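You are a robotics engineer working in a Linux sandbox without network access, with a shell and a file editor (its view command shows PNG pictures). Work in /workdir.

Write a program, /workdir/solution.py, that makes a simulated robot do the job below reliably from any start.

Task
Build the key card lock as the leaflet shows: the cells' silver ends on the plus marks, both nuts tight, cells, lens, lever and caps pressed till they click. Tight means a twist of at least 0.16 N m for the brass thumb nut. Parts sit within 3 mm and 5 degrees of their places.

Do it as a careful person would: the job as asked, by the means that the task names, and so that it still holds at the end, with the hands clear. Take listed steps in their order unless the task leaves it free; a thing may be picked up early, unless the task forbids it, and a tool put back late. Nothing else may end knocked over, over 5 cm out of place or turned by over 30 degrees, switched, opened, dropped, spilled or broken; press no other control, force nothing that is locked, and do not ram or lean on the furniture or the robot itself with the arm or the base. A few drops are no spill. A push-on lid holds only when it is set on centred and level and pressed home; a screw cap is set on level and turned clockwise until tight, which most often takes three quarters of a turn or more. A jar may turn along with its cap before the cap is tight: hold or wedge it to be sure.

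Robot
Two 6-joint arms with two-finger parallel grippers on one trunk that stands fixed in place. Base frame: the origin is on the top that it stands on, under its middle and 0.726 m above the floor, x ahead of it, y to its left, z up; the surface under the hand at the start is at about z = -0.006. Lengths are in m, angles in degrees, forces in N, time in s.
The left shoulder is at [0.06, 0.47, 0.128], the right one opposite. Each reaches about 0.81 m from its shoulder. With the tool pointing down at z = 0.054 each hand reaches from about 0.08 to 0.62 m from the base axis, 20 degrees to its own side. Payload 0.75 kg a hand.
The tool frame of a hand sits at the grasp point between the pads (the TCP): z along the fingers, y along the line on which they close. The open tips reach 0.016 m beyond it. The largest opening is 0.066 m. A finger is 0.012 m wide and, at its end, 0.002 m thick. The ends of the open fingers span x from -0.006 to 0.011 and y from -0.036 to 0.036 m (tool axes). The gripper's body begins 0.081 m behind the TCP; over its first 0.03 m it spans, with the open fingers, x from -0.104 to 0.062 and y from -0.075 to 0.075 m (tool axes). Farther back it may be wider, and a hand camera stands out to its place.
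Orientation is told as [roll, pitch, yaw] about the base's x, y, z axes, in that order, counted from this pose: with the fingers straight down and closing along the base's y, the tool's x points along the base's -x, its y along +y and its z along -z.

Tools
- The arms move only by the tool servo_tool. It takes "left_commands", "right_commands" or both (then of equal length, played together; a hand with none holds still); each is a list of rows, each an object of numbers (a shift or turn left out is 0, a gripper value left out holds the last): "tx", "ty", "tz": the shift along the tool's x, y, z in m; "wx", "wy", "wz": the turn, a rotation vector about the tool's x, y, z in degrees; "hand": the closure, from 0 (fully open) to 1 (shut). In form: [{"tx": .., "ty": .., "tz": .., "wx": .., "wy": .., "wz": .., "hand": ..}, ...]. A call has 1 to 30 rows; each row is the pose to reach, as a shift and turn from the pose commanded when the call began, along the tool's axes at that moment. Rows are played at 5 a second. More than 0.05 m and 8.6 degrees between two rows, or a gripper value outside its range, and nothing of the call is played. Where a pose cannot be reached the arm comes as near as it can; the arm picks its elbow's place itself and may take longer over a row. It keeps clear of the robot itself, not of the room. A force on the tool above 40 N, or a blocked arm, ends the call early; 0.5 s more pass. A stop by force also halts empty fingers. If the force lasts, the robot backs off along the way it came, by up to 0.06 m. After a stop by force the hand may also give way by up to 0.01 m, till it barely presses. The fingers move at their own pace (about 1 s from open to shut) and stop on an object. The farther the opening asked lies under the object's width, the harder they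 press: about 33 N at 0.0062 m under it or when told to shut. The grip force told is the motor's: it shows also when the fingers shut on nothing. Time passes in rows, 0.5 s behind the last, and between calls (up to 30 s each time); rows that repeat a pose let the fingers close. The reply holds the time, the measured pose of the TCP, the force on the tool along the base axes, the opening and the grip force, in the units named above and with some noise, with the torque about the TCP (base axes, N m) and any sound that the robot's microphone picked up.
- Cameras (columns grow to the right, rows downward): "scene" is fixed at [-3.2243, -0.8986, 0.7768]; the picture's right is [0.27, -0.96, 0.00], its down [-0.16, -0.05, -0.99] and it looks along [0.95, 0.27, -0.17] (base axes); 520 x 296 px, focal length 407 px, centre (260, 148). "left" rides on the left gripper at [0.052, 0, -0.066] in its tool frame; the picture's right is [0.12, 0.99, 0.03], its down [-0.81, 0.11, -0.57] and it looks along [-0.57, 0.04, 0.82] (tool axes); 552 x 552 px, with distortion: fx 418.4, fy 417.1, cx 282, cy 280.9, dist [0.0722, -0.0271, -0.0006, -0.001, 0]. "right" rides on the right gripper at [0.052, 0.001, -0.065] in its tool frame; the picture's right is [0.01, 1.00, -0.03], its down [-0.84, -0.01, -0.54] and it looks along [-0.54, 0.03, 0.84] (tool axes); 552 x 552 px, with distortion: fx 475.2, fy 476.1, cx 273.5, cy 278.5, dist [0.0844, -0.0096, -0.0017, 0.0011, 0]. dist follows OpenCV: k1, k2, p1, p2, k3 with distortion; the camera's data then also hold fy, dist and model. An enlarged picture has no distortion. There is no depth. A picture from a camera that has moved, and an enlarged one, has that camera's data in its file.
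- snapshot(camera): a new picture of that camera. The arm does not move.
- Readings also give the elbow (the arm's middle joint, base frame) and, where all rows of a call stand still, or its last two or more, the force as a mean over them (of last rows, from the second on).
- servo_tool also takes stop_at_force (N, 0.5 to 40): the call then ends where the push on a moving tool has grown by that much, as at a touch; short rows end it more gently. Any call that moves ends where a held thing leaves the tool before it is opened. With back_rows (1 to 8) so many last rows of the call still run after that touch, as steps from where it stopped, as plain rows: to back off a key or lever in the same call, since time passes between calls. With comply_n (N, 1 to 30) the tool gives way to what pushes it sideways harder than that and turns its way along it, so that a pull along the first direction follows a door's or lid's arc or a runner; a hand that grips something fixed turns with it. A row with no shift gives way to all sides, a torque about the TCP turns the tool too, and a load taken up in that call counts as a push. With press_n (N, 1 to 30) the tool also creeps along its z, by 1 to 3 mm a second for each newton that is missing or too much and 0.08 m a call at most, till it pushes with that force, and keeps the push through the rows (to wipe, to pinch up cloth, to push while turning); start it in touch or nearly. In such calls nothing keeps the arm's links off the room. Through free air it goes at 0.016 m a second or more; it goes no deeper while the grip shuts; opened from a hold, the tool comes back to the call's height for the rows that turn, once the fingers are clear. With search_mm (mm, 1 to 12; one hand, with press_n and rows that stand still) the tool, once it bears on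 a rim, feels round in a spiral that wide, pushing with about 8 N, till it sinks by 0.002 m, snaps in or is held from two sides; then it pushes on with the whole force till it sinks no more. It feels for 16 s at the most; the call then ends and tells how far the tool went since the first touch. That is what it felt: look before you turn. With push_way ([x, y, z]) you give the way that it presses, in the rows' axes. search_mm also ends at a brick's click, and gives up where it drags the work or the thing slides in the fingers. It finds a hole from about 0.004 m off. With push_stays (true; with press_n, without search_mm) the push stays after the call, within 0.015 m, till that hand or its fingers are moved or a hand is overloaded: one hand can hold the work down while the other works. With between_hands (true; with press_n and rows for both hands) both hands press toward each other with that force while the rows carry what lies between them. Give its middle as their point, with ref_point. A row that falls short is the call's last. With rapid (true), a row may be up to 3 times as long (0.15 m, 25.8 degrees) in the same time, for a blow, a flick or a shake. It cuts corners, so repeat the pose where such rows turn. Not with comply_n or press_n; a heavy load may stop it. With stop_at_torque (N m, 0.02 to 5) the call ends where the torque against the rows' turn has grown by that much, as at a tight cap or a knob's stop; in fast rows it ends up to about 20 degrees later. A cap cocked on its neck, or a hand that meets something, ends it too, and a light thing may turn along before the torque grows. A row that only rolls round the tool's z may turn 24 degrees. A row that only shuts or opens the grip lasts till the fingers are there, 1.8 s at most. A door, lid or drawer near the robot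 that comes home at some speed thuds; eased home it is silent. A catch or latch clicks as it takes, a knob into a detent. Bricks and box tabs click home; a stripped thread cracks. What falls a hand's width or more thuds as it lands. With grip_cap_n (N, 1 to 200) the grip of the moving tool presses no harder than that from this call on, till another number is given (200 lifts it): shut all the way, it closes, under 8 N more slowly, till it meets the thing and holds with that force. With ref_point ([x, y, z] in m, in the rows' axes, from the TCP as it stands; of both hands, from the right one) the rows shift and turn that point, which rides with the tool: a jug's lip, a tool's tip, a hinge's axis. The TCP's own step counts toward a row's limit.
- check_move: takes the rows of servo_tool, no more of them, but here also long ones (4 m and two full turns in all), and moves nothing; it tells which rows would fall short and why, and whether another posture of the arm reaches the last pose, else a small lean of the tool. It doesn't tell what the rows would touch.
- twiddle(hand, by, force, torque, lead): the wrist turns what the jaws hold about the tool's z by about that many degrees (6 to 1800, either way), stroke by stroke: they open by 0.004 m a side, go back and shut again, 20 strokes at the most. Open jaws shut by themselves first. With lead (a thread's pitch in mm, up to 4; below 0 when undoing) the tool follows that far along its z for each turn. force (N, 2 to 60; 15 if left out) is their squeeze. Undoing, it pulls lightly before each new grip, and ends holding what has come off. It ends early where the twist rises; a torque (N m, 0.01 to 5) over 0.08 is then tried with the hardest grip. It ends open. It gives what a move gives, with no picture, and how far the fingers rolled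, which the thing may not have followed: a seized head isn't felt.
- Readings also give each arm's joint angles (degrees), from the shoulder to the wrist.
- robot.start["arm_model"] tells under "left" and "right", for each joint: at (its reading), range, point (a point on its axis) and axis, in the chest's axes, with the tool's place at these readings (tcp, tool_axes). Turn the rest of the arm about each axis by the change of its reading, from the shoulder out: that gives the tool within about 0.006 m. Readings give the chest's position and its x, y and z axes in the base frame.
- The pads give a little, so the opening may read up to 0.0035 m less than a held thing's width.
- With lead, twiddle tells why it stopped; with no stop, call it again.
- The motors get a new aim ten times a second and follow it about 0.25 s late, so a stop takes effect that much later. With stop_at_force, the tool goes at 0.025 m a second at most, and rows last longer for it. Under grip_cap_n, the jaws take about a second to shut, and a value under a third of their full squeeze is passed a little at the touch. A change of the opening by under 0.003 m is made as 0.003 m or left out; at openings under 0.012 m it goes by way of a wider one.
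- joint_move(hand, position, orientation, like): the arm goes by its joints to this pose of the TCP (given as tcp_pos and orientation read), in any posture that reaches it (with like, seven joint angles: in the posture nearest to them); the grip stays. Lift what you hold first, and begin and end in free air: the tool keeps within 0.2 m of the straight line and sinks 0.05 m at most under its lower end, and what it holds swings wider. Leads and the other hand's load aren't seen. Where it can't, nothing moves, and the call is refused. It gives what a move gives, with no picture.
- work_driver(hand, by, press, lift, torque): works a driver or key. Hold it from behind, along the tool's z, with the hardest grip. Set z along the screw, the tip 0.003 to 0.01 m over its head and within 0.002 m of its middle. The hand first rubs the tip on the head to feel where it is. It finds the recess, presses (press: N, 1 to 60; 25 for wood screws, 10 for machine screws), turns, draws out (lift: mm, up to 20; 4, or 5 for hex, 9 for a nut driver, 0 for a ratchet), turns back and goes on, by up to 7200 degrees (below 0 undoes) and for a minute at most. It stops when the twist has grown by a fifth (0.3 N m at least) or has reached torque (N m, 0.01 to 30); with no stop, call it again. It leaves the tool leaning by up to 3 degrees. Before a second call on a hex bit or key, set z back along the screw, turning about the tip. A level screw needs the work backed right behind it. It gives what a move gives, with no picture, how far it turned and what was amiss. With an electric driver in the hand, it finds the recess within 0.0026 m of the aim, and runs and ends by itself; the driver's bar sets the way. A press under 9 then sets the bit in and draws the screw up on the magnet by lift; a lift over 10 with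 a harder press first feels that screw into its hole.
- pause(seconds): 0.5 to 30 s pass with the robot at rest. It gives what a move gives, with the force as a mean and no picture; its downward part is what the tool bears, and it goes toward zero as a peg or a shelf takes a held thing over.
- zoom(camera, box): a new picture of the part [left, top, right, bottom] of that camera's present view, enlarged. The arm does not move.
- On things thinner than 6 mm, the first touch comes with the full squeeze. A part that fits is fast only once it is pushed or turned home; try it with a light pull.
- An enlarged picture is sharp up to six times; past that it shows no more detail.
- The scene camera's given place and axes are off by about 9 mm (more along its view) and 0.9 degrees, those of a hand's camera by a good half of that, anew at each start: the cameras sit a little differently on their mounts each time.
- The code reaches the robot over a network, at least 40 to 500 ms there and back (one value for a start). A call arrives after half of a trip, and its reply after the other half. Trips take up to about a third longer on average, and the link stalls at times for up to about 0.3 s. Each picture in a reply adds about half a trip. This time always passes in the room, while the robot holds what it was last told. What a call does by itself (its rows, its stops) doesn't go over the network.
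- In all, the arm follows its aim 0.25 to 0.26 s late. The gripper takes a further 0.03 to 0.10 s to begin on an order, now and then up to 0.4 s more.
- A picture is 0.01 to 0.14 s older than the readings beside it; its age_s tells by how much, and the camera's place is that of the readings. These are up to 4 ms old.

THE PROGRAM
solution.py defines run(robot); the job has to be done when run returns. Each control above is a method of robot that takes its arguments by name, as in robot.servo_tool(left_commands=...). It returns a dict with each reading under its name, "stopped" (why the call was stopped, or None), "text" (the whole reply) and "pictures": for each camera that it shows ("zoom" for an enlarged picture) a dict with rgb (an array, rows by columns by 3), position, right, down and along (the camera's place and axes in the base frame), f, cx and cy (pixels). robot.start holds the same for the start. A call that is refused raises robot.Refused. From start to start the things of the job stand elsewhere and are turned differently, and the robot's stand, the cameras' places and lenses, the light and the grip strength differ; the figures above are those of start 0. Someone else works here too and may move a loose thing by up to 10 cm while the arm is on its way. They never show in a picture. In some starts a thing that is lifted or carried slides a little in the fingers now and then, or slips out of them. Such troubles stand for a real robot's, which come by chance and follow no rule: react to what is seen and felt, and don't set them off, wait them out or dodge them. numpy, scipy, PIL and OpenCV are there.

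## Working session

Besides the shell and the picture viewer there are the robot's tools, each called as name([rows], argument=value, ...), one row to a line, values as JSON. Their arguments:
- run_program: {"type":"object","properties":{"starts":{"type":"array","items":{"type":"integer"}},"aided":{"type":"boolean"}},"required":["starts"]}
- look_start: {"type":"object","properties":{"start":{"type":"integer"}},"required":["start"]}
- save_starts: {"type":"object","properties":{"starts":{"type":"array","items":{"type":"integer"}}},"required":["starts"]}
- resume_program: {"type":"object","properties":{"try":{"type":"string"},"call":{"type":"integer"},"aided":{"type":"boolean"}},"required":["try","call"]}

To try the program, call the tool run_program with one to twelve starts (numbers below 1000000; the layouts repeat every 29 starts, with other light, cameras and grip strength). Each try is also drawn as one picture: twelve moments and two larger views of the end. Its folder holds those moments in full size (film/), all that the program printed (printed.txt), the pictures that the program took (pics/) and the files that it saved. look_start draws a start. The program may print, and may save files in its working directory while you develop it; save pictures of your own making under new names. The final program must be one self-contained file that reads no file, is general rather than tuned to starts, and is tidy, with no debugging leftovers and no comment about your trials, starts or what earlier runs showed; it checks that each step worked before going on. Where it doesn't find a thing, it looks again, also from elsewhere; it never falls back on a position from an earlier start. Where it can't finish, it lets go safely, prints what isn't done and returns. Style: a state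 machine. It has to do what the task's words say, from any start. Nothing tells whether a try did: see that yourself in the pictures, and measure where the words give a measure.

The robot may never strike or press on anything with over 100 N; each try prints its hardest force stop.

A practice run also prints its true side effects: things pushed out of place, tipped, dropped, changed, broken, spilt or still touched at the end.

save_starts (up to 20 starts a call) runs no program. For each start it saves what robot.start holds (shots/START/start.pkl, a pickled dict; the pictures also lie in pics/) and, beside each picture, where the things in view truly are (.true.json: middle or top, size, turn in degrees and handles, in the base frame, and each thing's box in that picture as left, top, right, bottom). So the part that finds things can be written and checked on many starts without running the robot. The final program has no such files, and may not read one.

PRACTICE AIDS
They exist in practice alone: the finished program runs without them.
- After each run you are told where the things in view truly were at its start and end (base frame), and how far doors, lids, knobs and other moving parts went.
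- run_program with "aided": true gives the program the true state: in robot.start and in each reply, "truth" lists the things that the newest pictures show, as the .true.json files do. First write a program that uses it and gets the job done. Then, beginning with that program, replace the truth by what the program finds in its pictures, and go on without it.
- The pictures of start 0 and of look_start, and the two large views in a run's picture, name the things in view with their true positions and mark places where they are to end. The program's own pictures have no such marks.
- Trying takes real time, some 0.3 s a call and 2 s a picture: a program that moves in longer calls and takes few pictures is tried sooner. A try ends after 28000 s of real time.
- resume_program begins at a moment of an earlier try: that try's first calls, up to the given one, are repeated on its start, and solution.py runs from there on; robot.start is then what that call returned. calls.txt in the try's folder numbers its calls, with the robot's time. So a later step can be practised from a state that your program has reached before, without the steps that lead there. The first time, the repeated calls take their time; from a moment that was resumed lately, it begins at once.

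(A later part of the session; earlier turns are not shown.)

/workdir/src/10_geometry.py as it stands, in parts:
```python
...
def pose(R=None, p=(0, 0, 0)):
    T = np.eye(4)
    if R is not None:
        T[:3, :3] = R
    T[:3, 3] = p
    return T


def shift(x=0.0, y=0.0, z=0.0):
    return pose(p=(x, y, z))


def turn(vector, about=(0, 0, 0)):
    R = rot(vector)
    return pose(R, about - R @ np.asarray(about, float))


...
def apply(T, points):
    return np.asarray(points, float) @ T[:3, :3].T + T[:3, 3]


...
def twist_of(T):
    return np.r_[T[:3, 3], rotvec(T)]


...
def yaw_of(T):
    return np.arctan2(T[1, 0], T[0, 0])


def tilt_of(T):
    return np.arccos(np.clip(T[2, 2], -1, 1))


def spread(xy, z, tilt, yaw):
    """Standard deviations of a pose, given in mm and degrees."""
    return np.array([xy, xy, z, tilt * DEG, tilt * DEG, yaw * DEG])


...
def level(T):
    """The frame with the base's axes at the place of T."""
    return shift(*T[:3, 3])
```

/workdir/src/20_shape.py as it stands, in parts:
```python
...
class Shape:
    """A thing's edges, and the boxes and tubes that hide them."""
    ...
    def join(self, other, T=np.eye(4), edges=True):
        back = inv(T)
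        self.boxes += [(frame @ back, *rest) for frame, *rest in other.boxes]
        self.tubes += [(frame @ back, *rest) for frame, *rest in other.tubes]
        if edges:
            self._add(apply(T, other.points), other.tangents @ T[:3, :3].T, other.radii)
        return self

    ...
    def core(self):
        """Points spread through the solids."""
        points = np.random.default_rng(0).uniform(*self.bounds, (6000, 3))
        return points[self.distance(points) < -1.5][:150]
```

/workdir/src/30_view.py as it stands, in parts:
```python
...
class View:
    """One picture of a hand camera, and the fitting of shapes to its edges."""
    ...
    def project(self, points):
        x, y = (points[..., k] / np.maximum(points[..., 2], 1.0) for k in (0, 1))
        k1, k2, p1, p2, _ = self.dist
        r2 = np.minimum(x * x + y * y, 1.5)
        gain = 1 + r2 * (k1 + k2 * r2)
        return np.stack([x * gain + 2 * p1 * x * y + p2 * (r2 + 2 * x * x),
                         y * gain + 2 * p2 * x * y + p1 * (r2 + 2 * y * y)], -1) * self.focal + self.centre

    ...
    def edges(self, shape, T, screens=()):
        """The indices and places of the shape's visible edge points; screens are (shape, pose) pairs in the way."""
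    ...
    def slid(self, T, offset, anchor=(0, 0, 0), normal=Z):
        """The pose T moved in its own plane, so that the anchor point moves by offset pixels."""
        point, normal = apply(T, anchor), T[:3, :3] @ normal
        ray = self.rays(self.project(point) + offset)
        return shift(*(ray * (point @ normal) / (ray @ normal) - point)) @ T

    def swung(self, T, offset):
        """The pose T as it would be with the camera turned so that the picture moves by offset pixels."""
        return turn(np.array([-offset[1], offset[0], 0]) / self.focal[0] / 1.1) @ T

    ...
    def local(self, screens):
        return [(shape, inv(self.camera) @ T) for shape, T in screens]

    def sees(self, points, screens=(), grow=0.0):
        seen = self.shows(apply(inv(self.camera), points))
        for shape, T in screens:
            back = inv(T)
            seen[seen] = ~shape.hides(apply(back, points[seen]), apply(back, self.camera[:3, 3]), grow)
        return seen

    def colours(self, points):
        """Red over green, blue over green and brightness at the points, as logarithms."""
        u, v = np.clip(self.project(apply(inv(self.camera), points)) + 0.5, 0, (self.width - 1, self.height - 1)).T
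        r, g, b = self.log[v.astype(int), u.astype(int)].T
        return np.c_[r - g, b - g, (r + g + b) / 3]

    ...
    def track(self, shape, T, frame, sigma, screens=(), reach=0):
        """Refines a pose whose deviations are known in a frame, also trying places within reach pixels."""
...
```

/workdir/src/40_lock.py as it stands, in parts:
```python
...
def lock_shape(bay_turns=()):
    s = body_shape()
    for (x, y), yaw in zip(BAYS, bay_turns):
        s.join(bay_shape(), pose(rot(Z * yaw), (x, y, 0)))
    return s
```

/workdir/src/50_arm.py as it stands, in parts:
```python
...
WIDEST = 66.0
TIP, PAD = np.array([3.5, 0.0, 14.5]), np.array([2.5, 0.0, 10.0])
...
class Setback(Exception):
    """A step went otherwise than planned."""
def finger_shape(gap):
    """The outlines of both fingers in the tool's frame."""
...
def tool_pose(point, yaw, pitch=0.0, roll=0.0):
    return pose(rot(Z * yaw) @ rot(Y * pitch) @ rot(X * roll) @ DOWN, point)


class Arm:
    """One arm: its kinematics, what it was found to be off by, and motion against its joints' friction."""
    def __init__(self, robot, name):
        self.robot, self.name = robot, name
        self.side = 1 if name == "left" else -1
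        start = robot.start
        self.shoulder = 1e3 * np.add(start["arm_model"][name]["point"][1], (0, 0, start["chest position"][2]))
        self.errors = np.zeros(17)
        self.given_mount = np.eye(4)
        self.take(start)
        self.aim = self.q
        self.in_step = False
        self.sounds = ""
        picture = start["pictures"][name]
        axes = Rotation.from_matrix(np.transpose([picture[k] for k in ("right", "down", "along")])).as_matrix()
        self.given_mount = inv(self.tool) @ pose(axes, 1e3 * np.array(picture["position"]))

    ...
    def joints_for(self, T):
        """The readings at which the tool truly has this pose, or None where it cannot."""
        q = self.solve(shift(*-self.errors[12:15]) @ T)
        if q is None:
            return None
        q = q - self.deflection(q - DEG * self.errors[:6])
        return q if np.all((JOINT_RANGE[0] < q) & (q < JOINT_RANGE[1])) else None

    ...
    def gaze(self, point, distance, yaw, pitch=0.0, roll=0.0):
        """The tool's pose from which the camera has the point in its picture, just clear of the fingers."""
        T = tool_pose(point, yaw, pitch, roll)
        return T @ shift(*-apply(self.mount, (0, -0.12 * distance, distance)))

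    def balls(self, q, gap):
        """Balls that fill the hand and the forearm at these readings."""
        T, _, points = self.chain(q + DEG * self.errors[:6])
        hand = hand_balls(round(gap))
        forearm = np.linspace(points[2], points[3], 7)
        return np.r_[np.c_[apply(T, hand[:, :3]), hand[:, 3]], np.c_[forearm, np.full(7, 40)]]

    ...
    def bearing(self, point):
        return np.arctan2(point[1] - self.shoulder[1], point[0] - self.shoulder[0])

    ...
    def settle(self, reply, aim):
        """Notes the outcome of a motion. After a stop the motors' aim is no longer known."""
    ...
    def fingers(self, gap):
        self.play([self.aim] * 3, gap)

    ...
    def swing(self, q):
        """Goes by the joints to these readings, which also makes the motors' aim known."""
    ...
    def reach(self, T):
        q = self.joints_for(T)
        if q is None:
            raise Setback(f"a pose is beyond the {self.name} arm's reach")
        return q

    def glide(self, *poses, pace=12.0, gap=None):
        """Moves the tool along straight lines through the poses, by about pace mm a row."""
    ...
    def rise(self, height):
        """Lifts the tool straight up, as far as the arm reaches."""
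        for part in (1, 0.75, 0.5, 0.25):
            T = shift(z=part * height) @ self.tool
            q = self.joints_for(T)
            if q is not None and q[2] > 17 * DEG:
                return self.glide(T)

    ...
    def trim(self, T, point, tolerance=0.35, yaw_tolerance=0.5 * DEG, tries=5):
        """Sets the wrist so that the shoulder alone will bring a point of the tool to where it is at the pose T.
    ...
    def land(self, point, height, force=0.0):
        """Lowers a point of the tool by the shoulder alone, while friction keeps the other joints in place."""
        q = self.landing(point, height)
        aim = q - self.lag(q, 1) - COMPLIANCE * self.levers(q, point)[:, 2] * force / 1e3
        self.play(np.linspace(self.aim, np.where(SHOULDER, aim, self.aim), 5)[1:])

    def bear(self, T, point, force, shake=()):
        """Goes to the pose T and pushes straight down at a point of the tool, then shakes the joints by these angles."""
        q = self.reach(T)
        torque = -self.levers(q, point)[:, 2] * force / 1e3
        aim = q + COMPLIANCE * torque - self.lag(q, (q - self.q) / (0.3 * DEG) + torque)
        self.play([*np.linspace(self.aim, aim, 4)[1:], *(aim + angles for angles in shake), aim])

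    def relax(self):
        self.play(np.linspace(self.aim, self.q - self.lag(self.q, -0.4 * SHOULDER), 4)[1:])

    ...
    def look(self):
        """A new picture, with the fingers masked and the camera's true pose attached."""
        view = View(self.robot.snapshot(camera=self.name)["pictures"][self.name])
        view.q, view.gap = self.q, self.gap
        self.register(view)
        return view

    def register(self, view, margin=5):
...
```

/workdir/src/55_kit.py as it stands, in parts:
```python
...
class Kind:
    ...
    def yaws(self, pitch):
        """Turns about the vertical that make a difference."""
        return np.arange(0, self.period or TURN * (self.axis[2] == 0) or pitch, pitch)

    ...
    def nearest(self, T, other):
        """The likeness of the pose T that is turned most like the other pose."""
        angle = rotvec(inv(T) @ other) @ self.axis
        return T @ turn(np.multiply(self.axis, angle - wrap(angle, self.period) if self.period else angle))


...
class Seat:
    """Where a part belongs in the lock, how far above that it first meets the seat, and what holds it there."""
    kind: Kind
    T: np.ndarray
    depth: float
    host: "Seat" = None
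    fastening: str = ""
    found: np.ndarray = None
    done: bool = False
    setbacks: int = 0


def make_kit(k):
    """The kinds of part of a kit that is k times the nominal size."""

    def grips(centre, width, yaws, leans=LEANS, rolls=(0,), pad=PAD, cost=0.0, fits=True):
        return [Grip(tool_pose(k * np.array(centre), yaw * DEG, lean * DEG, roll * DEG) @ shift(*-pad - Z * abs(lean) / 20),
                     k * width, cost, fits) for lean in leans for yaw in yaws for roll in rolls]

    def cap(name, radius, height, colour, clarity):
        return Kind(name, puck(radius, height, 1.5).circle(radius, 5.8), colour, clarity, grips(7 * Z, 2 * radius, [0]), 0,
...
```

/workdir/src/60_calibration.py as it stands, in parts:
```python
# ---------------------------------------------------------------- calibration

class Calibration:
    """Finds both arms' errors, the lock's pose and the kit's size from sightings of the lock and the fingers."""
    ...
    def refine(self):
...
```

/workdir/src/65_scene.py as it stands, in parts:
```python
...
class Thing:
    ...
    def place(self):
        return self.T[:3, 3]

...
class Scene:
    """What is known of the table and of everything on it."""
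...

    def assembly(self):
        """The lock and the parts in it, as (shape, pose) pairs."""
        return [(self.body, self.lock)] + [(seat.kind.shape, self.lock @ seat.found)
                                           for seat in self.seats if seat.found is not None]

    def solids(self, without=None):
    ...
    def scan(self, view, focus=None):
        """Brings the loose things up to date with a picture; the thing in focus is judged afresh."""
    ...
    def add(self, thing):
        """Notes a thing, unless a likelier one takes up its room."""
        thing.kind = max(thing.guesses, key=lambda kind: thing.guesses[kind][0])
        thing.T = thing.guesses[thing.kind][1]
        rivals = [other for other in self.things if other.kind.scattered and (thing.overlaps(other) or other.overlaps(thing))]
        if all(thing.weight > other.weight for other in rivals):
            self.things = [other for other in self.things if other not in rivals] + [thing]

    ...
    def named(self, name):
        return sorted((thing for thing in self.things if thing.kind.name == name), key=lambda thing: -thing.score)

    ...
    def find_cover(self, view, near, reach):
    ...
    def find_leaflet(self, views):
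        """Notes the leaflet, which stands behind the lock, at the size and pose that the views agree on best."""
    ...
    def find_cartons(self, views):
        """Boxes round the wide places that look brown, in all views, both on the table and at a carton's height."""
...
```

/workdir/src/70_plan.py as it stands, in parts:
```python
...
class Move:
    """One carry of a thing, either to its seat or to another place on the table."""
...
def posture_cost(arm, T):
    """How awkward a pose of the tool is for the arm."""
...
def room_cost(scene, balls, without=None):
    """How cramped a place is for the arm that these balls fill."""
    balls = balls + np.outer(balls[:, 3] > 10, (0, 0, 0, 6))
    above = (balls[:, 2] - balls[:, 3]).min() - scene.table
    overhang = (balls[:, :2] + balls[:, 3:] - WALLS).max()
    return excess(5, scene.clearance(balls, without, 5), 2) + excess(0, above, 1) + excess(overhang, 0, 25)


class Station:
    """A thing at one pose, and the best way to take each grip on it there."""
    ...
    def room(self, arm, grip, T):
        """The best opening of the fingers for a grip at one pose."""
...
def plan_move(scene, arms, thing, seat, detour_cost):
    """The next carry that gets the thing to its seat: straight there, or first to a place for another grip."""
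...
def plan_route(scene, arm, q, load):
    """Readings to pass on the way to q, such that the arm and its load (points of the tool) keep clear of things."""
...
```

```bash
cd /workdir; cat > src/80_job.py <<'E'
# ---------------------------------------------------------------- the job

class State(enum.Enum):
    FIND_LOCK, CALIBRATE, SURVEY, CHOOSE, SEARCH, INSPECT, PICK, SET_DOWN = range(8)
    FIT, TIGHTEN, CHECK, PRESS, RECOVER, FINISH, DONE = range(8, 15)


# Views of the lock: place along it, distance, and the tool's yaw, pitch and roll.
LOCK_VIEWS = ((110, 255, 0, 10, 0), (120, 195, -75, 0, 0), (90, 225, -130, 25, 0), (80, 185, -20, 25, -20),
              (110, 215, 60, 5, -15), (120, 175, 10, -10, 10), (50, 165, -30, 0, 0))
SURVEY_POINTS = ((40, 170), (130, 20), (380, 60), (280, 230), (530, 260), (560, 450), (380, 560), (150, 600),
                 (300, 400), (130, 320))
MOST_SETBACKS = 12


class Job:
    """The state machine. Each state is a method that returns the next state."""

    def __init__(self, robot):
        self.robot = robot
        self.arms = [Arm(robot, name) for name in ("left", "right")]
        self.calibration = self.scene = self.seat = self.move = self.held = None
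        self.arm = self.arms[0]
        self.views, self.leads = [], []
        self.setbacks = self.detours = self.searches = 0

    def run(self, state=State.FIND_LOCK):
        while state is not State.DONE:
            note(state, self)
            try:
                state = getattr(self, state.name.lower())()
            except (Setback, self.robot.Refused) as setback:
                note("SETBACK", setback)
                self.setbacks += 1
                state = State.RECOVER if self.setbacks <= MOST_SETBACKS else State.FINISH

    # Getting about.

    def load(self):
        """Points of the held part in the tool's frame."""
        if self.held is None:
            return np.zeros((0, 3))
        shape = self.move.thing.kind.shape
        return apply(self.held, np.r_[shape.points[::10], shape.core[:20]])

    def park(self, arm):
        self.travel(arm, tool_pose((250, 440 * arm.side, 230), 0))

    def use(self, arm):
        """Makes this the working arm, with the other one out of its way."""
        if arm is not self.arm:
            self.park(self.arm)
            self.arm = arm

    def travel(self, arm, T):
        q = arm.reach(T)
        for here in plan_route(self.scene, arm, q, self.load()[:None if arm is self.arm else 0]) if self.scene else [q]:
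            arm.swing(here)

    def visit(self, arm, poses):
        """A picture from the first of the poses that the arm can take with room to spare, or None."""
        for T in poses:
            q = arm.joints_for(T)
            if q is not None and q[2] > 12 * DEG and not (self.scene and self.cramped(arm, q)):
                self.travel(arm, T)
                return arm.look()
        return None

    def cramped(self, arm, q):
        return room_cost(self.scene, arm.balls(q, WIDEST) + (0, 0, 0, 12)) > 2

    def look_at(self, point, distance, turned=0.0):
        """A picture of a place on the table, by the nearer arm if it can."""
        for arm in sorted(self.arms, key=lambda arm: norm(arm.shoulder - point)):
            poses = [arm.gaze(point, part * distance, arm.bearing(point) + turned + arm.side * yaw * DEG, pitch * DEG)
                     for part in (1, 0.85, 1.3) for yaw in (0, 60, -60, 110, -110) for pitch in (10, 0, 22, -12, -25)]
            poses = [T for T in poses if posture_cost(arm, T) < 12]
            if poses:
                self.use(arm)
                if arm.gap < 55:
                    arm.fingers(WIDEST)
                if view := self.visit(arm, poses):
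                    return view
        return None

    # Getting to know the arms and the table.

    def find_lock(self):
        """Each arm looks at the middle of the table."""
        shape, self.views, self.calibration = lock_shape(), [], None
        for arm in self.arms:
            self.park(arm)
        for arm in self.arms[::-1]:
            self.use(arm)
            for x, y in ((270, 20), (240, 100 * arm.side), (330, 60 * arm.side)):
                view = self.visit(arm, [arm.gaze((x, y, 0), far, 0, 22 * DEG, -24 * DEG * arm.side) for far in (440, 400)])
                if view is None:
                    continue
                arm.register(view, 25)
                fits = []
                for z in (5, 25, 45):
                    poses = [inv(view.camera) @ pose(rot(Z * yaw * DEG), (x, y, z)) for yaw in range(-126, -53, 3)]
                    fits += [view.fit(shape, view.slid(T, offset), spread(20, 20, 4, 5), 16)
                             for _, T, offset in view.search(shape, poses, 200, 8, 3, most=400)]
                fit = max(fits, key=lambda fit: fit.score)
                note("  lock", fit.score)
                if fit.score > 0.38:
                    T = view.camera @ fit.T
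                    self.calibration = self.calibration or Calibration(self.arms, pose(rot(Z * yaw_of(T)), (*T[:2, 3], 26)))
                    self.calibration.add(arm, fit, view.q)
                    self.calibration.refine()
                    self.views.append((arm, view))
                    break
            else:
                raise Setback("the lock is not in sight")
        return State.CALIBRATE

    def calibrate(self):
        """Each arm looks at the lock from many sides and at its own fingers."""
        known, shape = self.calibration, lock_shape()
        for arm in self.arms:
            self.use(arm)
            s, sightings = arm.side, 0
            for x, distance, yaw, pitch, roll in LOCK_VIEWS:
                view = self.visit(arm, [arm.gaze(apply(known.lock, (-s * (x + more), 0, 10)), distance,
                                                 s * yaw * DEG, pitch * DEG, s * roll * DEG) for more in (0, 30, 60)])
                if view is None:
                    continue
                arm.register(view, 20)
                T = inv(view.camera) @ known.lock
                T[:3, 3] /= known.scale
                poses = [shift(z=z) @ turn(Z * a * DEG) @ T for a in (-2, 0, 2) for z in (-8, 0, 8)]
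                fit = max((view.fit(shape, view.swung(T, offset), spread(10, 10, 3, 3))
                           for _, T, offset in view.search(shape, poses, 60, most=300)), key=lambda fit: fit.score)
                note("  lock", fit.score, known.scale)
                if fit.score > 0.33:
                    known.add(arm, fit, view.q)
                    self.views.append((arm, view))
                    sightings += 1
            if sightings < 4:
                raise Setback("the lock was seen too seldom")
            self.travel(arm, tool_pose((330, s * 330, 200), 0))
            for gap in (42, 58):
                arm.fingers(gap)
                self.sight_fingers(arm)
        known.refine()
        for arm, view in self.views:
            arm.register(view)
        note("  calibration", known.values)
        self.scene = Scene(known.lock, known.scale, [self.bay_turn(bay) for bay in BAYS])
        return State.SURVEY

    def sight_fingers(self, arm):
        view, shape = arm.look(), finger_shape(arm.gap)
        view.blocked[:] = 0
        found = view.search(shape, [shift(z=z) @ inv(arm.mount) for z in (-6, -3, 0, 3, 6)], 30, keep=4)
        fit = max((view.fit(shape, shift(*offset / view.focal * 85) @ T, spread(4, 4, 1, 1)) for _, T, offset in found),
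                  key=lambda fit: fit.score)
        note("  fingers", fit.score, twist_of(arm.mount @ fit.T) / spread(1, 1, 1, 1))
        if fit.score > 0.55:
            self.calibration.add(arm, fit)

    def bay_turn(self, bay):
        """How a cell is turned in this bay, by which end has the red plus mark."""
        patch = np.array(list(itertools.product(np.linspace(-3, 3, 7), np.linspace(-3, 3, 7), [2.3]))) + (*bay, 0)
        ends = [apply(self.calibration.lock, self.calibration.scale * (patch + x * X)) for x in (13.7, -13.7)]
        redder = sum(np.subtract(*(np.percentile(view.colours(end)[:, 0], 85) for end in ends))
                     for _, view in self.views if view.sees(np.vstack(ends)).all())
        note("  bay", redder)
        return 0.0 if redder >= 0 else np.pi

    def survey(self):
        """Looks over the whole table."""
        scene, views = self.scene, []
        scene.find_leaflet([view for _, view in self.views])
        for arm in self.arms[::-1]:
            self.use(arm)
            arm.fingers(WIDEST)
            point = apply(scene.lock, (0, 240, 60))
            views.append(self.visit(arm, [arm.gaze(point, far, -arm.side * yaw * DEG, -15 * DEG)
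                                          for far in (520, 470) for yaw in (22, 35, 48)]))
            views += [self.look_at(np.array([x, arm.side * y, scene.table]), 360) for x, y in SURVEY_POINTS]
        views = [view for view in views if view]
        overviews = [view for _, view in self.views[:2]]
        scene.find_leaflet(views + overviews)
        scene.find_cartons(views)
        any(scene.find_cover(view, scene.lock @ shift(y=140), 130) for view in overviews + views[:1])
        for view in views:
            scene.scan(view)
        self.views = []
        return State.CHOOSE

    # Finding and fetching the next part.

    def choose(self):
        """Takes the next seat in the leaflet's order and plans the carry of a part for it."""
        seat = next((seat for seat in self.scene.seats if not seat.done), None)
        if seat is None:
            return State.FINISH
        if seat is not self.seat:
            self.seat, self.leads = seat, []
            self.setbacks = self.detours = self.searches = 0
        if seat.found is not None:
            return State.CHECK
        self.move = Move()
        for thing in self.scene.named(seat.kind.name):
            doubt = 150 * max(0.58 - thing.score, 0)
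            if doubt + 4 < self.move.cost:
                move = plan_move(self.scene, self.arms, thing, seat, 14 + 8 * self.detours)
                move.cost += doubt
                self.move = min(self.move, move, key=price)
        note("  plan", seat.kind.name, self.move)
        return State.INSPECT if self.move.arm else State.SEARCH

    def search(self):
        """Looks where the part may have gone, then closely at doubtful things, then over the table from other sides."""
        scene, kind = self.scene, self.seat.kind
        if not self.leads:
            self.searches += 1
            if self.searches > 3:
                return State.FINISH
            doubtful = [thing for thing in scene.things if thing.kind.scattered and not thing.sure]
            doubtful.sort(key=lambda thing: kind not in thing.guesses)
            aside = 40 * (self.searches - 1) * np.array([-1, (-1) ** self.searches, 0])
            self.leads = [(thing.place, 220) for thing in doubtful] + [
                (np.array([x, side * y, scene.table]) + aside, 310) for side in (1, -1) for x, y in SURVEY_POINTS]
        point, distance = self.leads.pop(0)
        view = self.look_at(point, distance, (0, 35, -35, 70)[self.searches] * DEG)
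        if view:
            scene.scan(view)
            if kind.name == "cover":
                scene.find_cover(view, pose(scene.lock[:3, :3], point), 200)
        return State.CHOOSE

    def lose(self, *places):
        """Forgets the part that was being fetched and notes where to look for it."""
        self.held = None
        self.scene.things = [thing for thing in self.scene.things if thing is not self.move.thing]
        around = [places[-1] + 90 * way for way in (X, Y, -X, -Y)]
        self.leads = [(np.array([*place[:2], self.scene.table]), 300) for place in [*places, *around]]

    def inspect(self):
        """Takes a close look at the part from above its grip, and goes on if the plan still holds."""
        scene, move = self.scene, self.move
        arm, thing, kind = move.arm, move.thing, move.thing.kind
        self.use(arm)
        self.travel(arm, self.backed(move.source.T @ move.grip.T, HOVER))
        if arm.gap < max(45, move.source.gap - 2):
            arm.fingers(max(50, move.source.gap))
        view = arm.look()
        if kind.name == "cover":
            score, thing.T = view.track(kind.shape, thing.T, thing.T, spread(4, 1.5, 0.4, 1), scene.assembly(), 30)
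            seen = score > 0.35
        else:
            scene.scan(view, thing)
            seen = thing in scene.things
        if not seen:
            self.lose(thing.place)
            raise Setback(f"the {kind.name} is not where it was")
        T = kind.nearest(thing.T, move.source.T)
        moved = twist_of(inv(move.source.T) @ T)
        note("  seen", thing.kind.name, thing.score, moved / spread(1, 1, 1, 1))
        if thing.kind is kind and norm(moved[:3]) < 20 and norm(moved[3:]) < 20 * DEG:
            hold = Station(scene, thing, T).room(arm, move.grip, T)
            if hold.cost + posture_cost(arm, T @ move.grip.T) < 1.3 * move.source.cost + 4:
                move.source = hold
                return State.PICK
        raise Setback(f"the {kind.name} needs another grip")

    @staticmethod
    def backed(tool, height):
        """The tool's pose on its way down to a grip; a rolled tool comes in along its fingers at the last."""
        sideways = tool[:3, 1] * tool[2, 1] * min(height, 18)
        return shift(*height * Z - sideways) @ tool

    def pick(self):
        """Grips the part, lifts it, and sees how it lies in the fingers."""
        move, arm = self.move, self.arm
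        thing, kind, grip = move.thing, move.thing.kind, move.grip
        arm.glide(self.backed(move.source.T @ grip.T, 22), gap=move.source.gap)
        view = arm.look()
        sigma = spread(2, 1, 0.5, 0.5 if kind.name == "cover" else 2)
        score, T = view.track(kind.shape, move.source.T, level(thing.T), sigma, self.scene.screens(view, thing.place, 25, thing))
        note("  close", score, twist_of(inv(move.source.T) @ T) / spread(1, 1, 1, 1))
        if score < 0.25:
            raise Setback(f"the {kind.name} has moved")
        thing.T, tool = T, T @ grip.T
        arm.approach(tool, PAD, move.source.gap - grip.width < 12 or kind.name == "nut")
        arm.fingers(0)
        self.held = inv(arm.tool) @ T
        note("  gripped", arm.gap, grip.width, twist_of(self.held @ grip.T) / spread(1, 1, 1, 1), arm.force)
        self.held = squeezed(self.held, grip)
        if not grip.width - 5 < arm.gap < grip.width + 4:
            self.held = None
            arm.fingers(move.source.gap)
            raise Setback(f"the fingers missed the {kind.name}")
        self.scene.things.remove(thing)
        self.trail = [thing.place]
        arm.rise(48)
        self.watch_load(arm.look())
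        return State.FIT if move.seat else State.SET_DOWN

    def watch_load(self, view):
        """Makes sure that the part is still held, and notes how."""
        kind, arm = self.move.thing.kind, self.arm
        self.trail.append(arm.tool[:3, 3])
        if arm.gap < self.move.grip.width - 5:
            raise Setback(f"the {kind.name} slipped out")
        sigma = np.array([1.5, 0.4, 1.0, 0.7 * DEG, 2.5 * DEG, 2.5 * DEG])
        score, T = view.track(kind.shape, arm.tool @ self.held, arm.tool @ shift(*PAD), sigma, reach=25)
        held = kind.nearest(inv(arm.tool) @ T, self.held)
        note("  held", score, arm.gap, twist_of(held @ self.move.grip.T) / spread(1, 1, 1, 1))
        if score > 0.25:
            self.held = held

    def let_go(self):
        self.held = None
        self.arm.fingers(self.move.target.gap)

    def set_down(self):
        """Puts the part on the table, to take it again in another way."""
        move, arm = self.move, self.arm
        T = move.target.T
        self.travel(arm, shift(z=40) @ T @ inv(self.held))
        self.watch_load(arm.look())
        tool = T @ inv(self.held)
        arm.glide(shift(z=3) @ tool)
        arm.land(PAD, apply(tool, PAD)[2] - 1, 1.0)
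        note("  down", twist_of(inv(tool) @ arm.tool) / spread(1, 1, 1, 1), arm.force)
        move.thing.T, move.thing.guesses = T, {move.thing.kind: (0.7, T)}
        self.scene.things.append(move.thing)
        self.let_go()
        arm.glide(self.backed(arm.tool, 18))
        arm.rise(35)
        self.detours += 1
        return State.CHOOSE

    # Fitting it.

    def locate(self, view, lock, sigma, reach=0):
        """The lock's pose and the seat's as this picture shows them."""
        scene, seat = self.scene, self.seat
        screens = [] if self.held is None else [(seat.kind.shape, self.arm.tool @ self.held)]
        score, lock = view.track(scene.built(seat), lock, lock @ seat.T, sigma, screens, reach)
        if score < 0.25:
            raise Setback("the lock is not seen as expected")
        shape, found, meant = (seat.host.kind.shape, seat.host.found, seat.host.T) if seat.host else (scene.body, *[np.eye(4)] * 2)
        screens += [(other, lock @ inv(scene.lock) @ T) for other, T in scene.assembly(seat) if other is not shape]
        fine, host = view.track(shape, lock @ found, lock @ seat.T, spread(0.6, 0.2, 0.1, 0.2), screens)
        mouth = seat.T[:3, 3] + seat.depth * Z
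        aside = apply(host @ inv(meant), mouth) - apply(lock, mouth)
        note("  located", score, fine, apply(lock, mouth) - apply(scene.lock, mouth), aside)
        return lock, shift(*aside[:2] * (fine > 0.25)) @ lock @ seat.T

    def fit(self):
        """Lines the part up over its seat by sight, lowers it and pushes it home."""
        arm, seat = self.arm, self.seat
        likeness = inv(self.scene.lock @ seat.T) @ self.move.target.T
        above = shift(z=seat.depth + 28) @ self.move.target.T @ inv(self.held)
        self.travel(arm, min((above @ shift(-25), above), key=lambda T: posture_cost(arm, T) > 8))
        view = arm.look()
        self.watch_load(view)
        lock, goal = self.locate(view, self.scene.lock, spread(2, 1.5, 0.3, 0.4), 12)
        for attempt in range(4):
            arm.glide(shift(z=seat.depth + 5) @ goal @ likeness @ inv(self.held))
            view = arm.look()
            self.watch_load(view)
            lock, goal = self.locate(view, lock, spread(0.3, 0.3, 0.1, 0.1))
            tool, point = goal @ likeness @ inv(self.held), self.held[:3, 3]
            arm.trim(shift(z=seat.depth) @ tool, point, yaw_tolerance=0.7 * DEG if len(seat.kind.yaws(1)) > 1 else np.inf)
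            arm.sounds = ""
            arm.land(point, goal[2, 3] + seat.depth - 1, 1.0)
            if self.push_home(tool, point):
                break
            arm.relax()
        else:
            raise Setback(f"the {seat.kind.name} does not enter its seat")
        arm.relax()
        seat.found = seat.T
        if seat.fastening == "thread":
            return State.TIGHTEN
        self.let_go()
        return State.CHECK

    def push_home(self, tool, point):
        """Pushes the held part down while shaking it; tells whether it went into its seat."""
        arm, seat = self.arm, self.seat
        force, last, most = 2.0, np.inf, 30 if seat.fastening == "click" else 12
        while True:
            miss = apply(arm.tool, point) - apply(tool, point)
            note("  push", force, miss, arm.force, arm.gap, "click" in arm.sounds)
            entered = miss[2] < seat.depth - 2
            if "click" in arm.sounds or (miss[2] < 0.7 and seat.fastening != "click"):
                return True
            if last - miss[2] < 1:
                force += 2 + force / 3
                if force > most or seat.fastening == "thread" and force > 5:
                    return entered or seat.fastening == "thread"
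            last = miss[2]
            shake = [DEG * np.array([0, 0, 0, 0.6 * np.cos(a), 0.6 * np.sin(a), 0]) for a in np.arange(6) * 1.3] * (force > 2)
            arm.bear(shift(z=max(miss[2] - (2 if force > 2 else 5), -0.5)) @ tool, point, force, shake)

    def tighten(self):
        """Turns the nut till it is tight."""
        arm = self.arm
        self.held = None
        for _ in range(4):
            reply = self.robot.twiddle(hand=arm.name, by=1800, force=20, torque=0.25, lead=1.0)
            arm.settle(reply, None)
            note("  twiddle", reply["stopped"], reply["text"][:400], inv(self.scene.lock @ self.seat.T)[:3] @ arm.tool[:, 3])
            if reply["stopped"]:
                break
        return State.CHECK

    def check(self):
        """Lifts the hand off and measures how the part sits."""
        arm, seat, kind = self.arm, self.seat, self.seat.kind
        arm.rise(45)
        view = arm.look()
        lock, _ = self.locate(view, self.scene.lock, spread(2, 1.5, 0.3, 0.4), 12)
        screens = [(shape, lock @ inv(self.scene.lock) @ T) for shape, T in self.scene.assembly(seat)]
        tried = [view.track(kind.shape, lock @ shift(z=z) @ seat.T, lock @ seat.T, spread(1, 2, 2, 3), screens)
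                 for z in np.linspace(0, seat.depth, 4)]
        score, T = max(tried, key=first)
        seat.found = kind.nearest(inv(lock) @ T, seat.T)
        note("  sits", kind.name, score, twist_of(inv(seat.T) @ seat.found) / spread(1, 1, 1, 1), "click" in arm.sounds)
        seat.done = True
        return State.CHOOSE

    # Trouble, and the end.

    def recover(self):
        """Gets the arm into free air and picks the job up again."""
        arm = self.arm
        if self.scene is None:
            return State.FIND_LOCK
        if arm.tool[2, 3] < 130:
            arm.rise(30)
        if self.held is not None:
            if arm.gap > self.move.grip.width - 5:
                return State.FIT if self.move.seat else State.SET_DOWN
            self.lose(self.trail[-2], (self.trail[-2] + arm.tool[:3, 3]) / 2, arm.tool[:3, 3])
        return State.SURVEY if self.views else State.CHOOSE

    def finish(self):
        """Clears the hands and tells what is left undone."""
        self.held = None
        self.park(self.arm)
        undone = [seat.kind.name for seat in self.scene.seats if not seat.done] if self.scene else ["all parts"]
        print(f"Not fitted: {', '.join(undone)}." if undone else "The lock is built.")
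        return State.DONE


def run(robot):
    cv2.setNumThreads(1)
    Job(robot).run()
E
python - <<'E'
p='/workdir/src/65_scene.py'; s=open(p).read()
s=s.replace('''    def assembly(self):
        """The lock and the parts in it, as (shape, pose) pairs."""
        return [(self.body, self.lock)] + [(seat.kind.shape, self.lock @ seat.found)
                                           for seat in self.seats if seat.found is not None]
''','''    def assembly(self, without=None):
        """The lock and the parts in it, as (shape, pose) pairs."""
        return [(self.body, self.lock)] + [(seat.kind.shape, self.lock @ seat.found)
                                           for seat in self.seats if seat.found is not None and seat is not without]

    def built(self, without=None):
        """The same as one shape in the lock's frame."""
        whole = Shape()
        for shape, T in self.assembly(without):
            whole.join(shape, inv(self.lock) @ T)
        return whole
''')
open(p,'w').write(s)
p='/workdir/src/55_kit.py'; s=open(p).read()
s=s.replace('''def make_kit(k):''','''def squeezed(held, grip):
    """A part's pose in the tool's frame, once the shutting fingers have pushed it to their middle."""
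    x, y, z = apply(held @ grip.T, PAD)
    return shift(y=-y) @ held


def make_kit(k):''').replace("    setbacks: int = 0\n","")
open(p,'w').write(s)
p='/workdir/src/50_arm.py'; s=open(p).read()
s=s.replace('''    def bear(self''','''    def approach(self, T, point, exactly):
        """Brings a point of the tool down to where it is at the pose T."""
        goal = apply(T, point)
        self.glide(shift(z=2) @ T, pace=5)
        note("  glided", apply(inv(T) @ self.tool, point) - point)
        if norm((apply(self.tool, point) - goal)[:2]) > (0.6 if exactly else 1.5):
            self.trim(T, point, 0.4 if exactly else 1.0, 2 * DEG, 3)
        if apply(self.tool, point)[2] > goal[2] + 1:
            self.land(point, goal[2])
        note("  landed", apply(inv(T) @ self.tool, point) - point)

    def bear(self''')
open(p,'w').write(s)
E
cat > dev/harness.py <<'E'
import sys,os,time,pickle,re,traceback
import lib
from lib import *
class Rec:
    def __init__(s,robot): s.r=robot; s.start=robot.start; s.Refused=robot.Refused; s.n=0; s.clock=0; s.f=open('rec.pkl','wb'); s.truth=None
    def __getstate__(s): return {}
    def __setstate__(s,d): pass
    def __getattr__(s,name):
        if name.startswith('_'): raise AttributeError(name)
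        def call(**k):
            s.n+=1
            try: r=getattr(s.r,name)(**k)
            except s.Refused as e: pickle.dump((s.n,name,k,str(e)),s.f); raise
            s.clock=r.get('clock',s.clock); d={a:b for a,b in r.items() if a!='pictures'}
            if name=='snapshot':
                d['pictures']={c:{**p,'rgb':cv2.imencode('.png',np.asarray(p['rgb'],np.uint8),[cv2.IMWRITE_PNG_COMPRESSION,1])[1]} for c,p in r['pictures'].items()}; s.truth=r.get('truth')
                lib.note('  #',s.n)
            for m in re.findall(r'[^.\n]*(?:[Ss]ound|hear|click|thud|crack)[^\n]*',r.get('text','')): lib.note('  SOUND',m[:200])
            pickle.dump((s.n,name,k,d),s.f); s.f.flush(); return r
        return call
def start(robot,stop=None,resume=None,patch=None):
    cv2.setNumThreads(1); rec=Rec(robot); out=open('log.txt','w'); os.makedirs('st',exist_ok=True); t0=time.time(); tf=open('tracks.pkl','wb')
    def fmt(a):
        if isinstance(a,Move): return f'{a.arm.name} cost {a.cost:.0f} ({a.source.cost:.0f},{a.target.cost:.0f}) gaps {a.source.gap:.0f},{a.target.gap:.0f} from {a.source.T[:2,3].round()} to {"seat" if a.seat else a.target.T[:2,3].round()} lean {180-tilt_of(a.source.T@a.grip.T)/DEG:.0f}' if a.arm else 'none'
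        return f'{a:.2f}' if isinstance(a,(float,np.floating)) else re.sub(r'\s+',' ',str(a)).replace('[ ','[') if isinstance(a,np.ndarray) else str(a)
    def note(*a):
        if isinstance(a[0],State):
            pickle.dump((a[0],a[1]),open(f'st/{rec.n}.pkl','wb')) if not a[1].views else None
            print(a[0].name,a[1].seat.kind.name if a[1].seat else '',f'@{rec.n} t={rec.clock:.0f}',file=out,flush=True)
            if stop and stop(a[0],a[1]): raise StopIteration
        else: print(*map(fmt,a),file=out,flush=True)
    lib.note=note; track=View.track
    def tr(v,shape,T,frame,sigma,screens=(),reach=0):
        sc,R=track(v,shape,T,frame,sigma,screens,reach); M=inv(v.camera)@R
        if sys._getframe(1).f_code.co_name not in('judge','revisit'): pickle.dump((rec.n,sys._getframe(1).f_code.co_name,sc,v.project(apply(M,v.edges(shape,M,v.local(screens))[1])).astype(np.float16)),tf); tf.flush()
        return sc,R
    View.track=tr
    if resume:
        state,job=pickle.load(open(resume,'rb')); job.robot=rec
        for a in job.arms: a.robot=rec
    else: state,job=State.FIND_LOCK,Job(rec)
    if patch: state=patch(job,state) or state
    try: job.run(state)
    except StopIteration: pass
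    except Exception: traceback.print_exc(file=out); print(traceback.format_exc()[-300:])
    print(f'sim {rec.clock:.0f} real {time.time()-t0:.0f} cpu {time.process_time():.0f}'); out.flush()
E
cat > solution.py <<'E'
import sys; sys.path.insert(0,'/workdir/dev')
from harness import *
def run(robot): start(robot,stop=lambda s,j:j.seat is not None and j.seat.kind.name=='cover' or j.setbacks>3)
E
cd dev; python -c "import harness"
```

```text
(no output)
```

run_program(starts=[15,23])

```text
start 15: the program ran to its end; ended at 653 s after 408 calls; force stops 0; side effects: none; picture: runs/015_start15/film.png
truly, at the start (base frame, m): circuit board middle [0.514, 0.337, 0.006], turned -139.0 degrees; lock cover middle [0.424, 0.116, 0.016], turned 87.0 degrees; reader lens middle [0.359, 0.42, 0.005], turned 49.0 degrees; door lever middle [0.409, -0.168, 0.018], turned -180.0 degrees; card lock leaflet middle [0.607, 0.051, 0.127], turned -88.0 degrees; carton of spare cells middle [0.497, 0.589, 0.03], turned -104.0 degrees
truly, at the end (base frame, m): lock cover middle [0.424, 0.116, 0.016], turned 87.0 degrees; reader lens middle [0.359, 0.42, 0.005], turned 49.0 degrees; door lever middle [0.409, -0.168, 0.018], turned -180.0 degrees; lever cap middle [0.398, -0.279, 0.004], turned -180.0 degrees; card lock leaflet middle [0.607, 0.051, 0.127], turned -88.0 degrees; carton of blank cards middle [0.446, -0.478, 0.026], turned -83.0 degrees; carton of spare cells middle [0.497, 0.589, 0.03], turned -104.0 degrees
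sim 652 real 805 cpu 106

start 23: the program ran to its end; ended at 722 s after 419 calls; force stops 0; side effects: none; picture: runs/015_start23/film.png
truly, at the start (base frame, m): lock motor middle [0.514, -0.3, 0.007], turned -111.0 degrees; lock cover middle [0.394, 0.027, 0.015], turned -91.0 degrees; orange lock cell middle [0.579, 0.306, 0.005], turned -2.0 degrees; orange lock cell middle [0.37, 0.23, 0.005], turned 21.0 degrees; brass thumb nut middle [0.389, -0.208, 0.005], turned -26.0 degrees; door lever middle [0.392, -0.287, 0.009], turned -176.0 degrees; card lock leaflet middle [0.586, -0.039, 0.135], turned -91.0 degrees
truly, at the end (base frame, m): circuit board middle [0.299, 0.039, 0.04], turned -94.0 degrees; reader coil middle [0.299, 0.039, 0.039], turned 18.0 degrees; lock motor middle [0.296, 0.0, 0.038], turned -94.0 degrees; lever hub middle [0.294, -0.034, 0.038], turned -94.0 degrees; spring ring middle [0.293, -0.04, 0.04], turned -106.0 degrees; square spindle middle [0.293, -0.04, 0.054], turned 175.0 degrees; key cylinder middle [0.29, -0.077, 0.04], turned 82.0 degrees; lock cover middle [0.394, 0.027, 0.015], turned -91.0 degrees; orange lock cell middle [0.318, 0.093, 0.038], turned -94.0 degrees; orange lock cell middle [0.292, 0.149, 0.038], turned -94.0 degrees; orange lock cell middle [0.288, 0.095, 0.037], turned -95.0 degrees; card lock leaflet middle [0.586, -0.039, 0.135], turned -91.0 degrees; carton of spare cells middle [0.552, 0.592, 0.03], turned -95.0 degrees
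sim 721 real 864 cpu 79
```

```bash
cd /workdir; sed -n '1,175p' runs/015_start23/log.txt | cut -c1-170 | grep -v '^  #\|route 0'
```

```text
FIND_LOCK  @0 t=0
  lock 0.67
  lock 0.55
CALIBRATE  @8 t=13
  lock 0.58 0.95
  lock 0.58 0.92
  lock 0.56 0.93
  lock 0.56 0.93
  lock 0.54 0.93
  lock 0.61 0.93
  lock 0.55 0.93
  fingers 0.95 [0.23 -0.46 -1.05 0.08 0.2 0.23]
  fingers 0.91 [-0.07 0. 0.14 0.17 0.22 0.07]
  lock 0.74 0.93
  lock 0.70 0.93
  lock 0.73 0.93
  lock 0.79 0.93
  lock 0.76 0.93
  lock 0.75 0.93
  lock 0.76 0.93
  fingers 0.91 [-0.42 0.37 0.39 -0.19 0.71 -0.25]
  fingers 0.93 [-0.11 0.05 0.12 -0.12 0.05 -0.07]
  calibration [1.75 0.33 -0.5 -3.45 3.15 0.33 0.66 0.5 -3.03 0.43 0. -0.19 0.05 -0.02 0.26 -0.94 -0.52 1.8 0.4 -0.2 -3.16 -0.99 -0.84 -5.01 -3.49 20.03 -0.08 0.71 0.66 -0
  bay 4.18
  bay 4.40
  bay 3.87
  bay 4.64
SURVEY  @47 t=67
leaflet 0.60 [480.15 -31.34 8.41]
   route 1 -3.00
leaflet 0.61 [482.44 -34.04 7.97]
cover [0.7744430145849057, 0.5757274297119334]
CHOOSE  @95 t=128
  plan cell left cost 3 (0,3) gaps 27,20 from [365. 229.] to seat lean 0
INSPECT cell @95 t=128
  seen cell 0.75 [0.08 1.87 -0.81 0. -0.14 -0.15]
PICK cell @97 t=161
  close 0.56 [0.08 -0.88 0.48 0. -0.2 0.11]
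  glided [0.94 0.66 -1.76]
  landed [0.94 0.37 -0.28]
  gripped 11.70 12.88 [-0.93 -0.72 -0.88 0.3 -0.19 -0.13] [-0.6 0.6 1. ]
  held 0.72 11.70 [-0.75 0.14 -0.14 0.3 -1.3 -0.29]
FIT cell @104 t=172
   route 1 3.99
  held 0.50 11.70 [-0.54 0.17 -0.53 0.3 -0.93 -0.12]
  located 0.60 0.60 [-0.05 0.76 0.53] [-0. 0. 0.02]
  held 0.54 11.70 [-0.44 0.06 -0.8 0.3 -0.41 -0.55]
  located 0.61 0.61 [0.27 0.12 0.24] [-0.01 -0.03 -0.06]
   trim [0.12 -1.63 -0.52]
   trim [1.37 -2.09 -0.66]
   trim [-0.06 -0.78 -0.76]
   trim [-0.09 -0.71 0.14]
   trim [0.68 -0.15 0.04]
  push 2.00 [0.21 -0.24 7.62] [0.5 1.1 1.8] 11.70 False
  push 2.00 [-0.04 0.05 2.49] [0.1 -0.1 8.5] 11.70 False
  SOUND heard: snap
  push 2.00 [-0.18 0.03 -0.49] [-0.2 -1.3 4.2] 11.70 False
  push 2.00 [-0.14 -0.04 -0.77] [-1.8 1.7 1.8] 11.70 False
  push 4.67 [-0.32 0.08 -1.45] [-0.4 -0.1 11.1] 11.70 False
  push 8.22 [-0.36 0.08 -1.49] [1.4 -3.8 14.9] 11.70 False
  push 12.96 [-0.31 0.32 -2.08] [3.5 -6.4 13.5] 11.70 False
  push 19.28 [-0.31 0.31 -2.57] [1.7 -4.4 20.6] 11.70 False
  push 27.71 [-0.44 0.25 -2.59] [5.4 -7. 27.2] 11.70 False
CHECK cell @125 t=214
  located 0.55 0.55 [0.09 0.71 -0.73] [-0. 0. 0.01]
  sits cell 0.71 [-1.42 -0.16 1.66 0. 0.34 -0.39] False
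CHOOSE cell @127 t=216
  plan cell left cost 3 (0,3) gaps 27,20 from [453. 447.] to seat lean 0
INSPECT cell @127 t=216
  seen cell 0.81 [1.49 -0.67 0.36 0. -0.15 0.3 ]
PICK cell @130 t=221
  close 0.62 [-0.15 -0.11 -0.35 0. -0.14 0.09]
  glided [0.34 -0.83 -1.28]
  landed [0.82 -1. 1.55]
  gripped 11.70 12.88 [-1.1 0.16 -1.83 -0.2 -0.25 -0.1 ] [-0.6 1.1 3.7]
  held 0.72 11.70 [-1.24 0.06 -1.08 -0.2 -1.11 -0.12]
FIT cell @137 t=231
   route 1 7
  held 0.56 11.70 [-1.17 0.2 -1.26 -0.21 -1.21 0.28]
  located 0.58 0.58 [-0.07 -0.56 -0.14] [0.12 0.18 0.12]
  held 0.57 11.70 [-1.16 0.18 -1.29 -0.21 -1.22 0.3 ]
  located 0.55 0.57 [0.06 0.03 -0.57] [0.12 0.02 0.12]
   trim [0.07 -1.08 0.25]
   trim [0.54 -1.44 0.06]
   trim [-0.12 0.19 -0.05]
  push 2.00 [-0.11 -0.11 7.21] [-0.2 0.1 0.9] 11.70 False
  push 2.00 [-0.22 -0.12 3.67] [-0.4 -1.2 7.3] 11.70 False
  SOUND heard: snap
  push 2.00 [0.05 -0.21 0.61] [0. -1.7 5.7] 11.70 False
  push 2.00 [0.02 -0.31 -0.51] [0.3 -1.4 4.9] 11.70 False
  push 2.00 [0.09 -0.05 -1.09] [0.7 -3.9 8.4] 11.70 False
  push 4.67 [-0.03 -0.31 -1.18] [1.4 -3.3 11.4] 11.70 False
  push 8.22 [-0.11 -0.24 -1.03] [1.4 -2.7 14.4] 11.70 False
  push 12.96 [-0.14 -0.3 -1. ] [2.5 -2.9 17.1] 11.70 False
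  push 19.28 [-0.17 -0.31 -1.16] [1.5 -3.5 22.9] 11.70 False
  push 27.71 [-0.31 -0.34 -1.2 ] [6.1 -8.1 28.4] 11.70 False
CHECK cell @156 t=268
  located 0.57 0.58 [-0.2 0.62 -0.84] [0.12 0.04 0.13]
  sits cell 0.68 [-1.69 -0.03 2.51 0. 0.67 0.37] False
```

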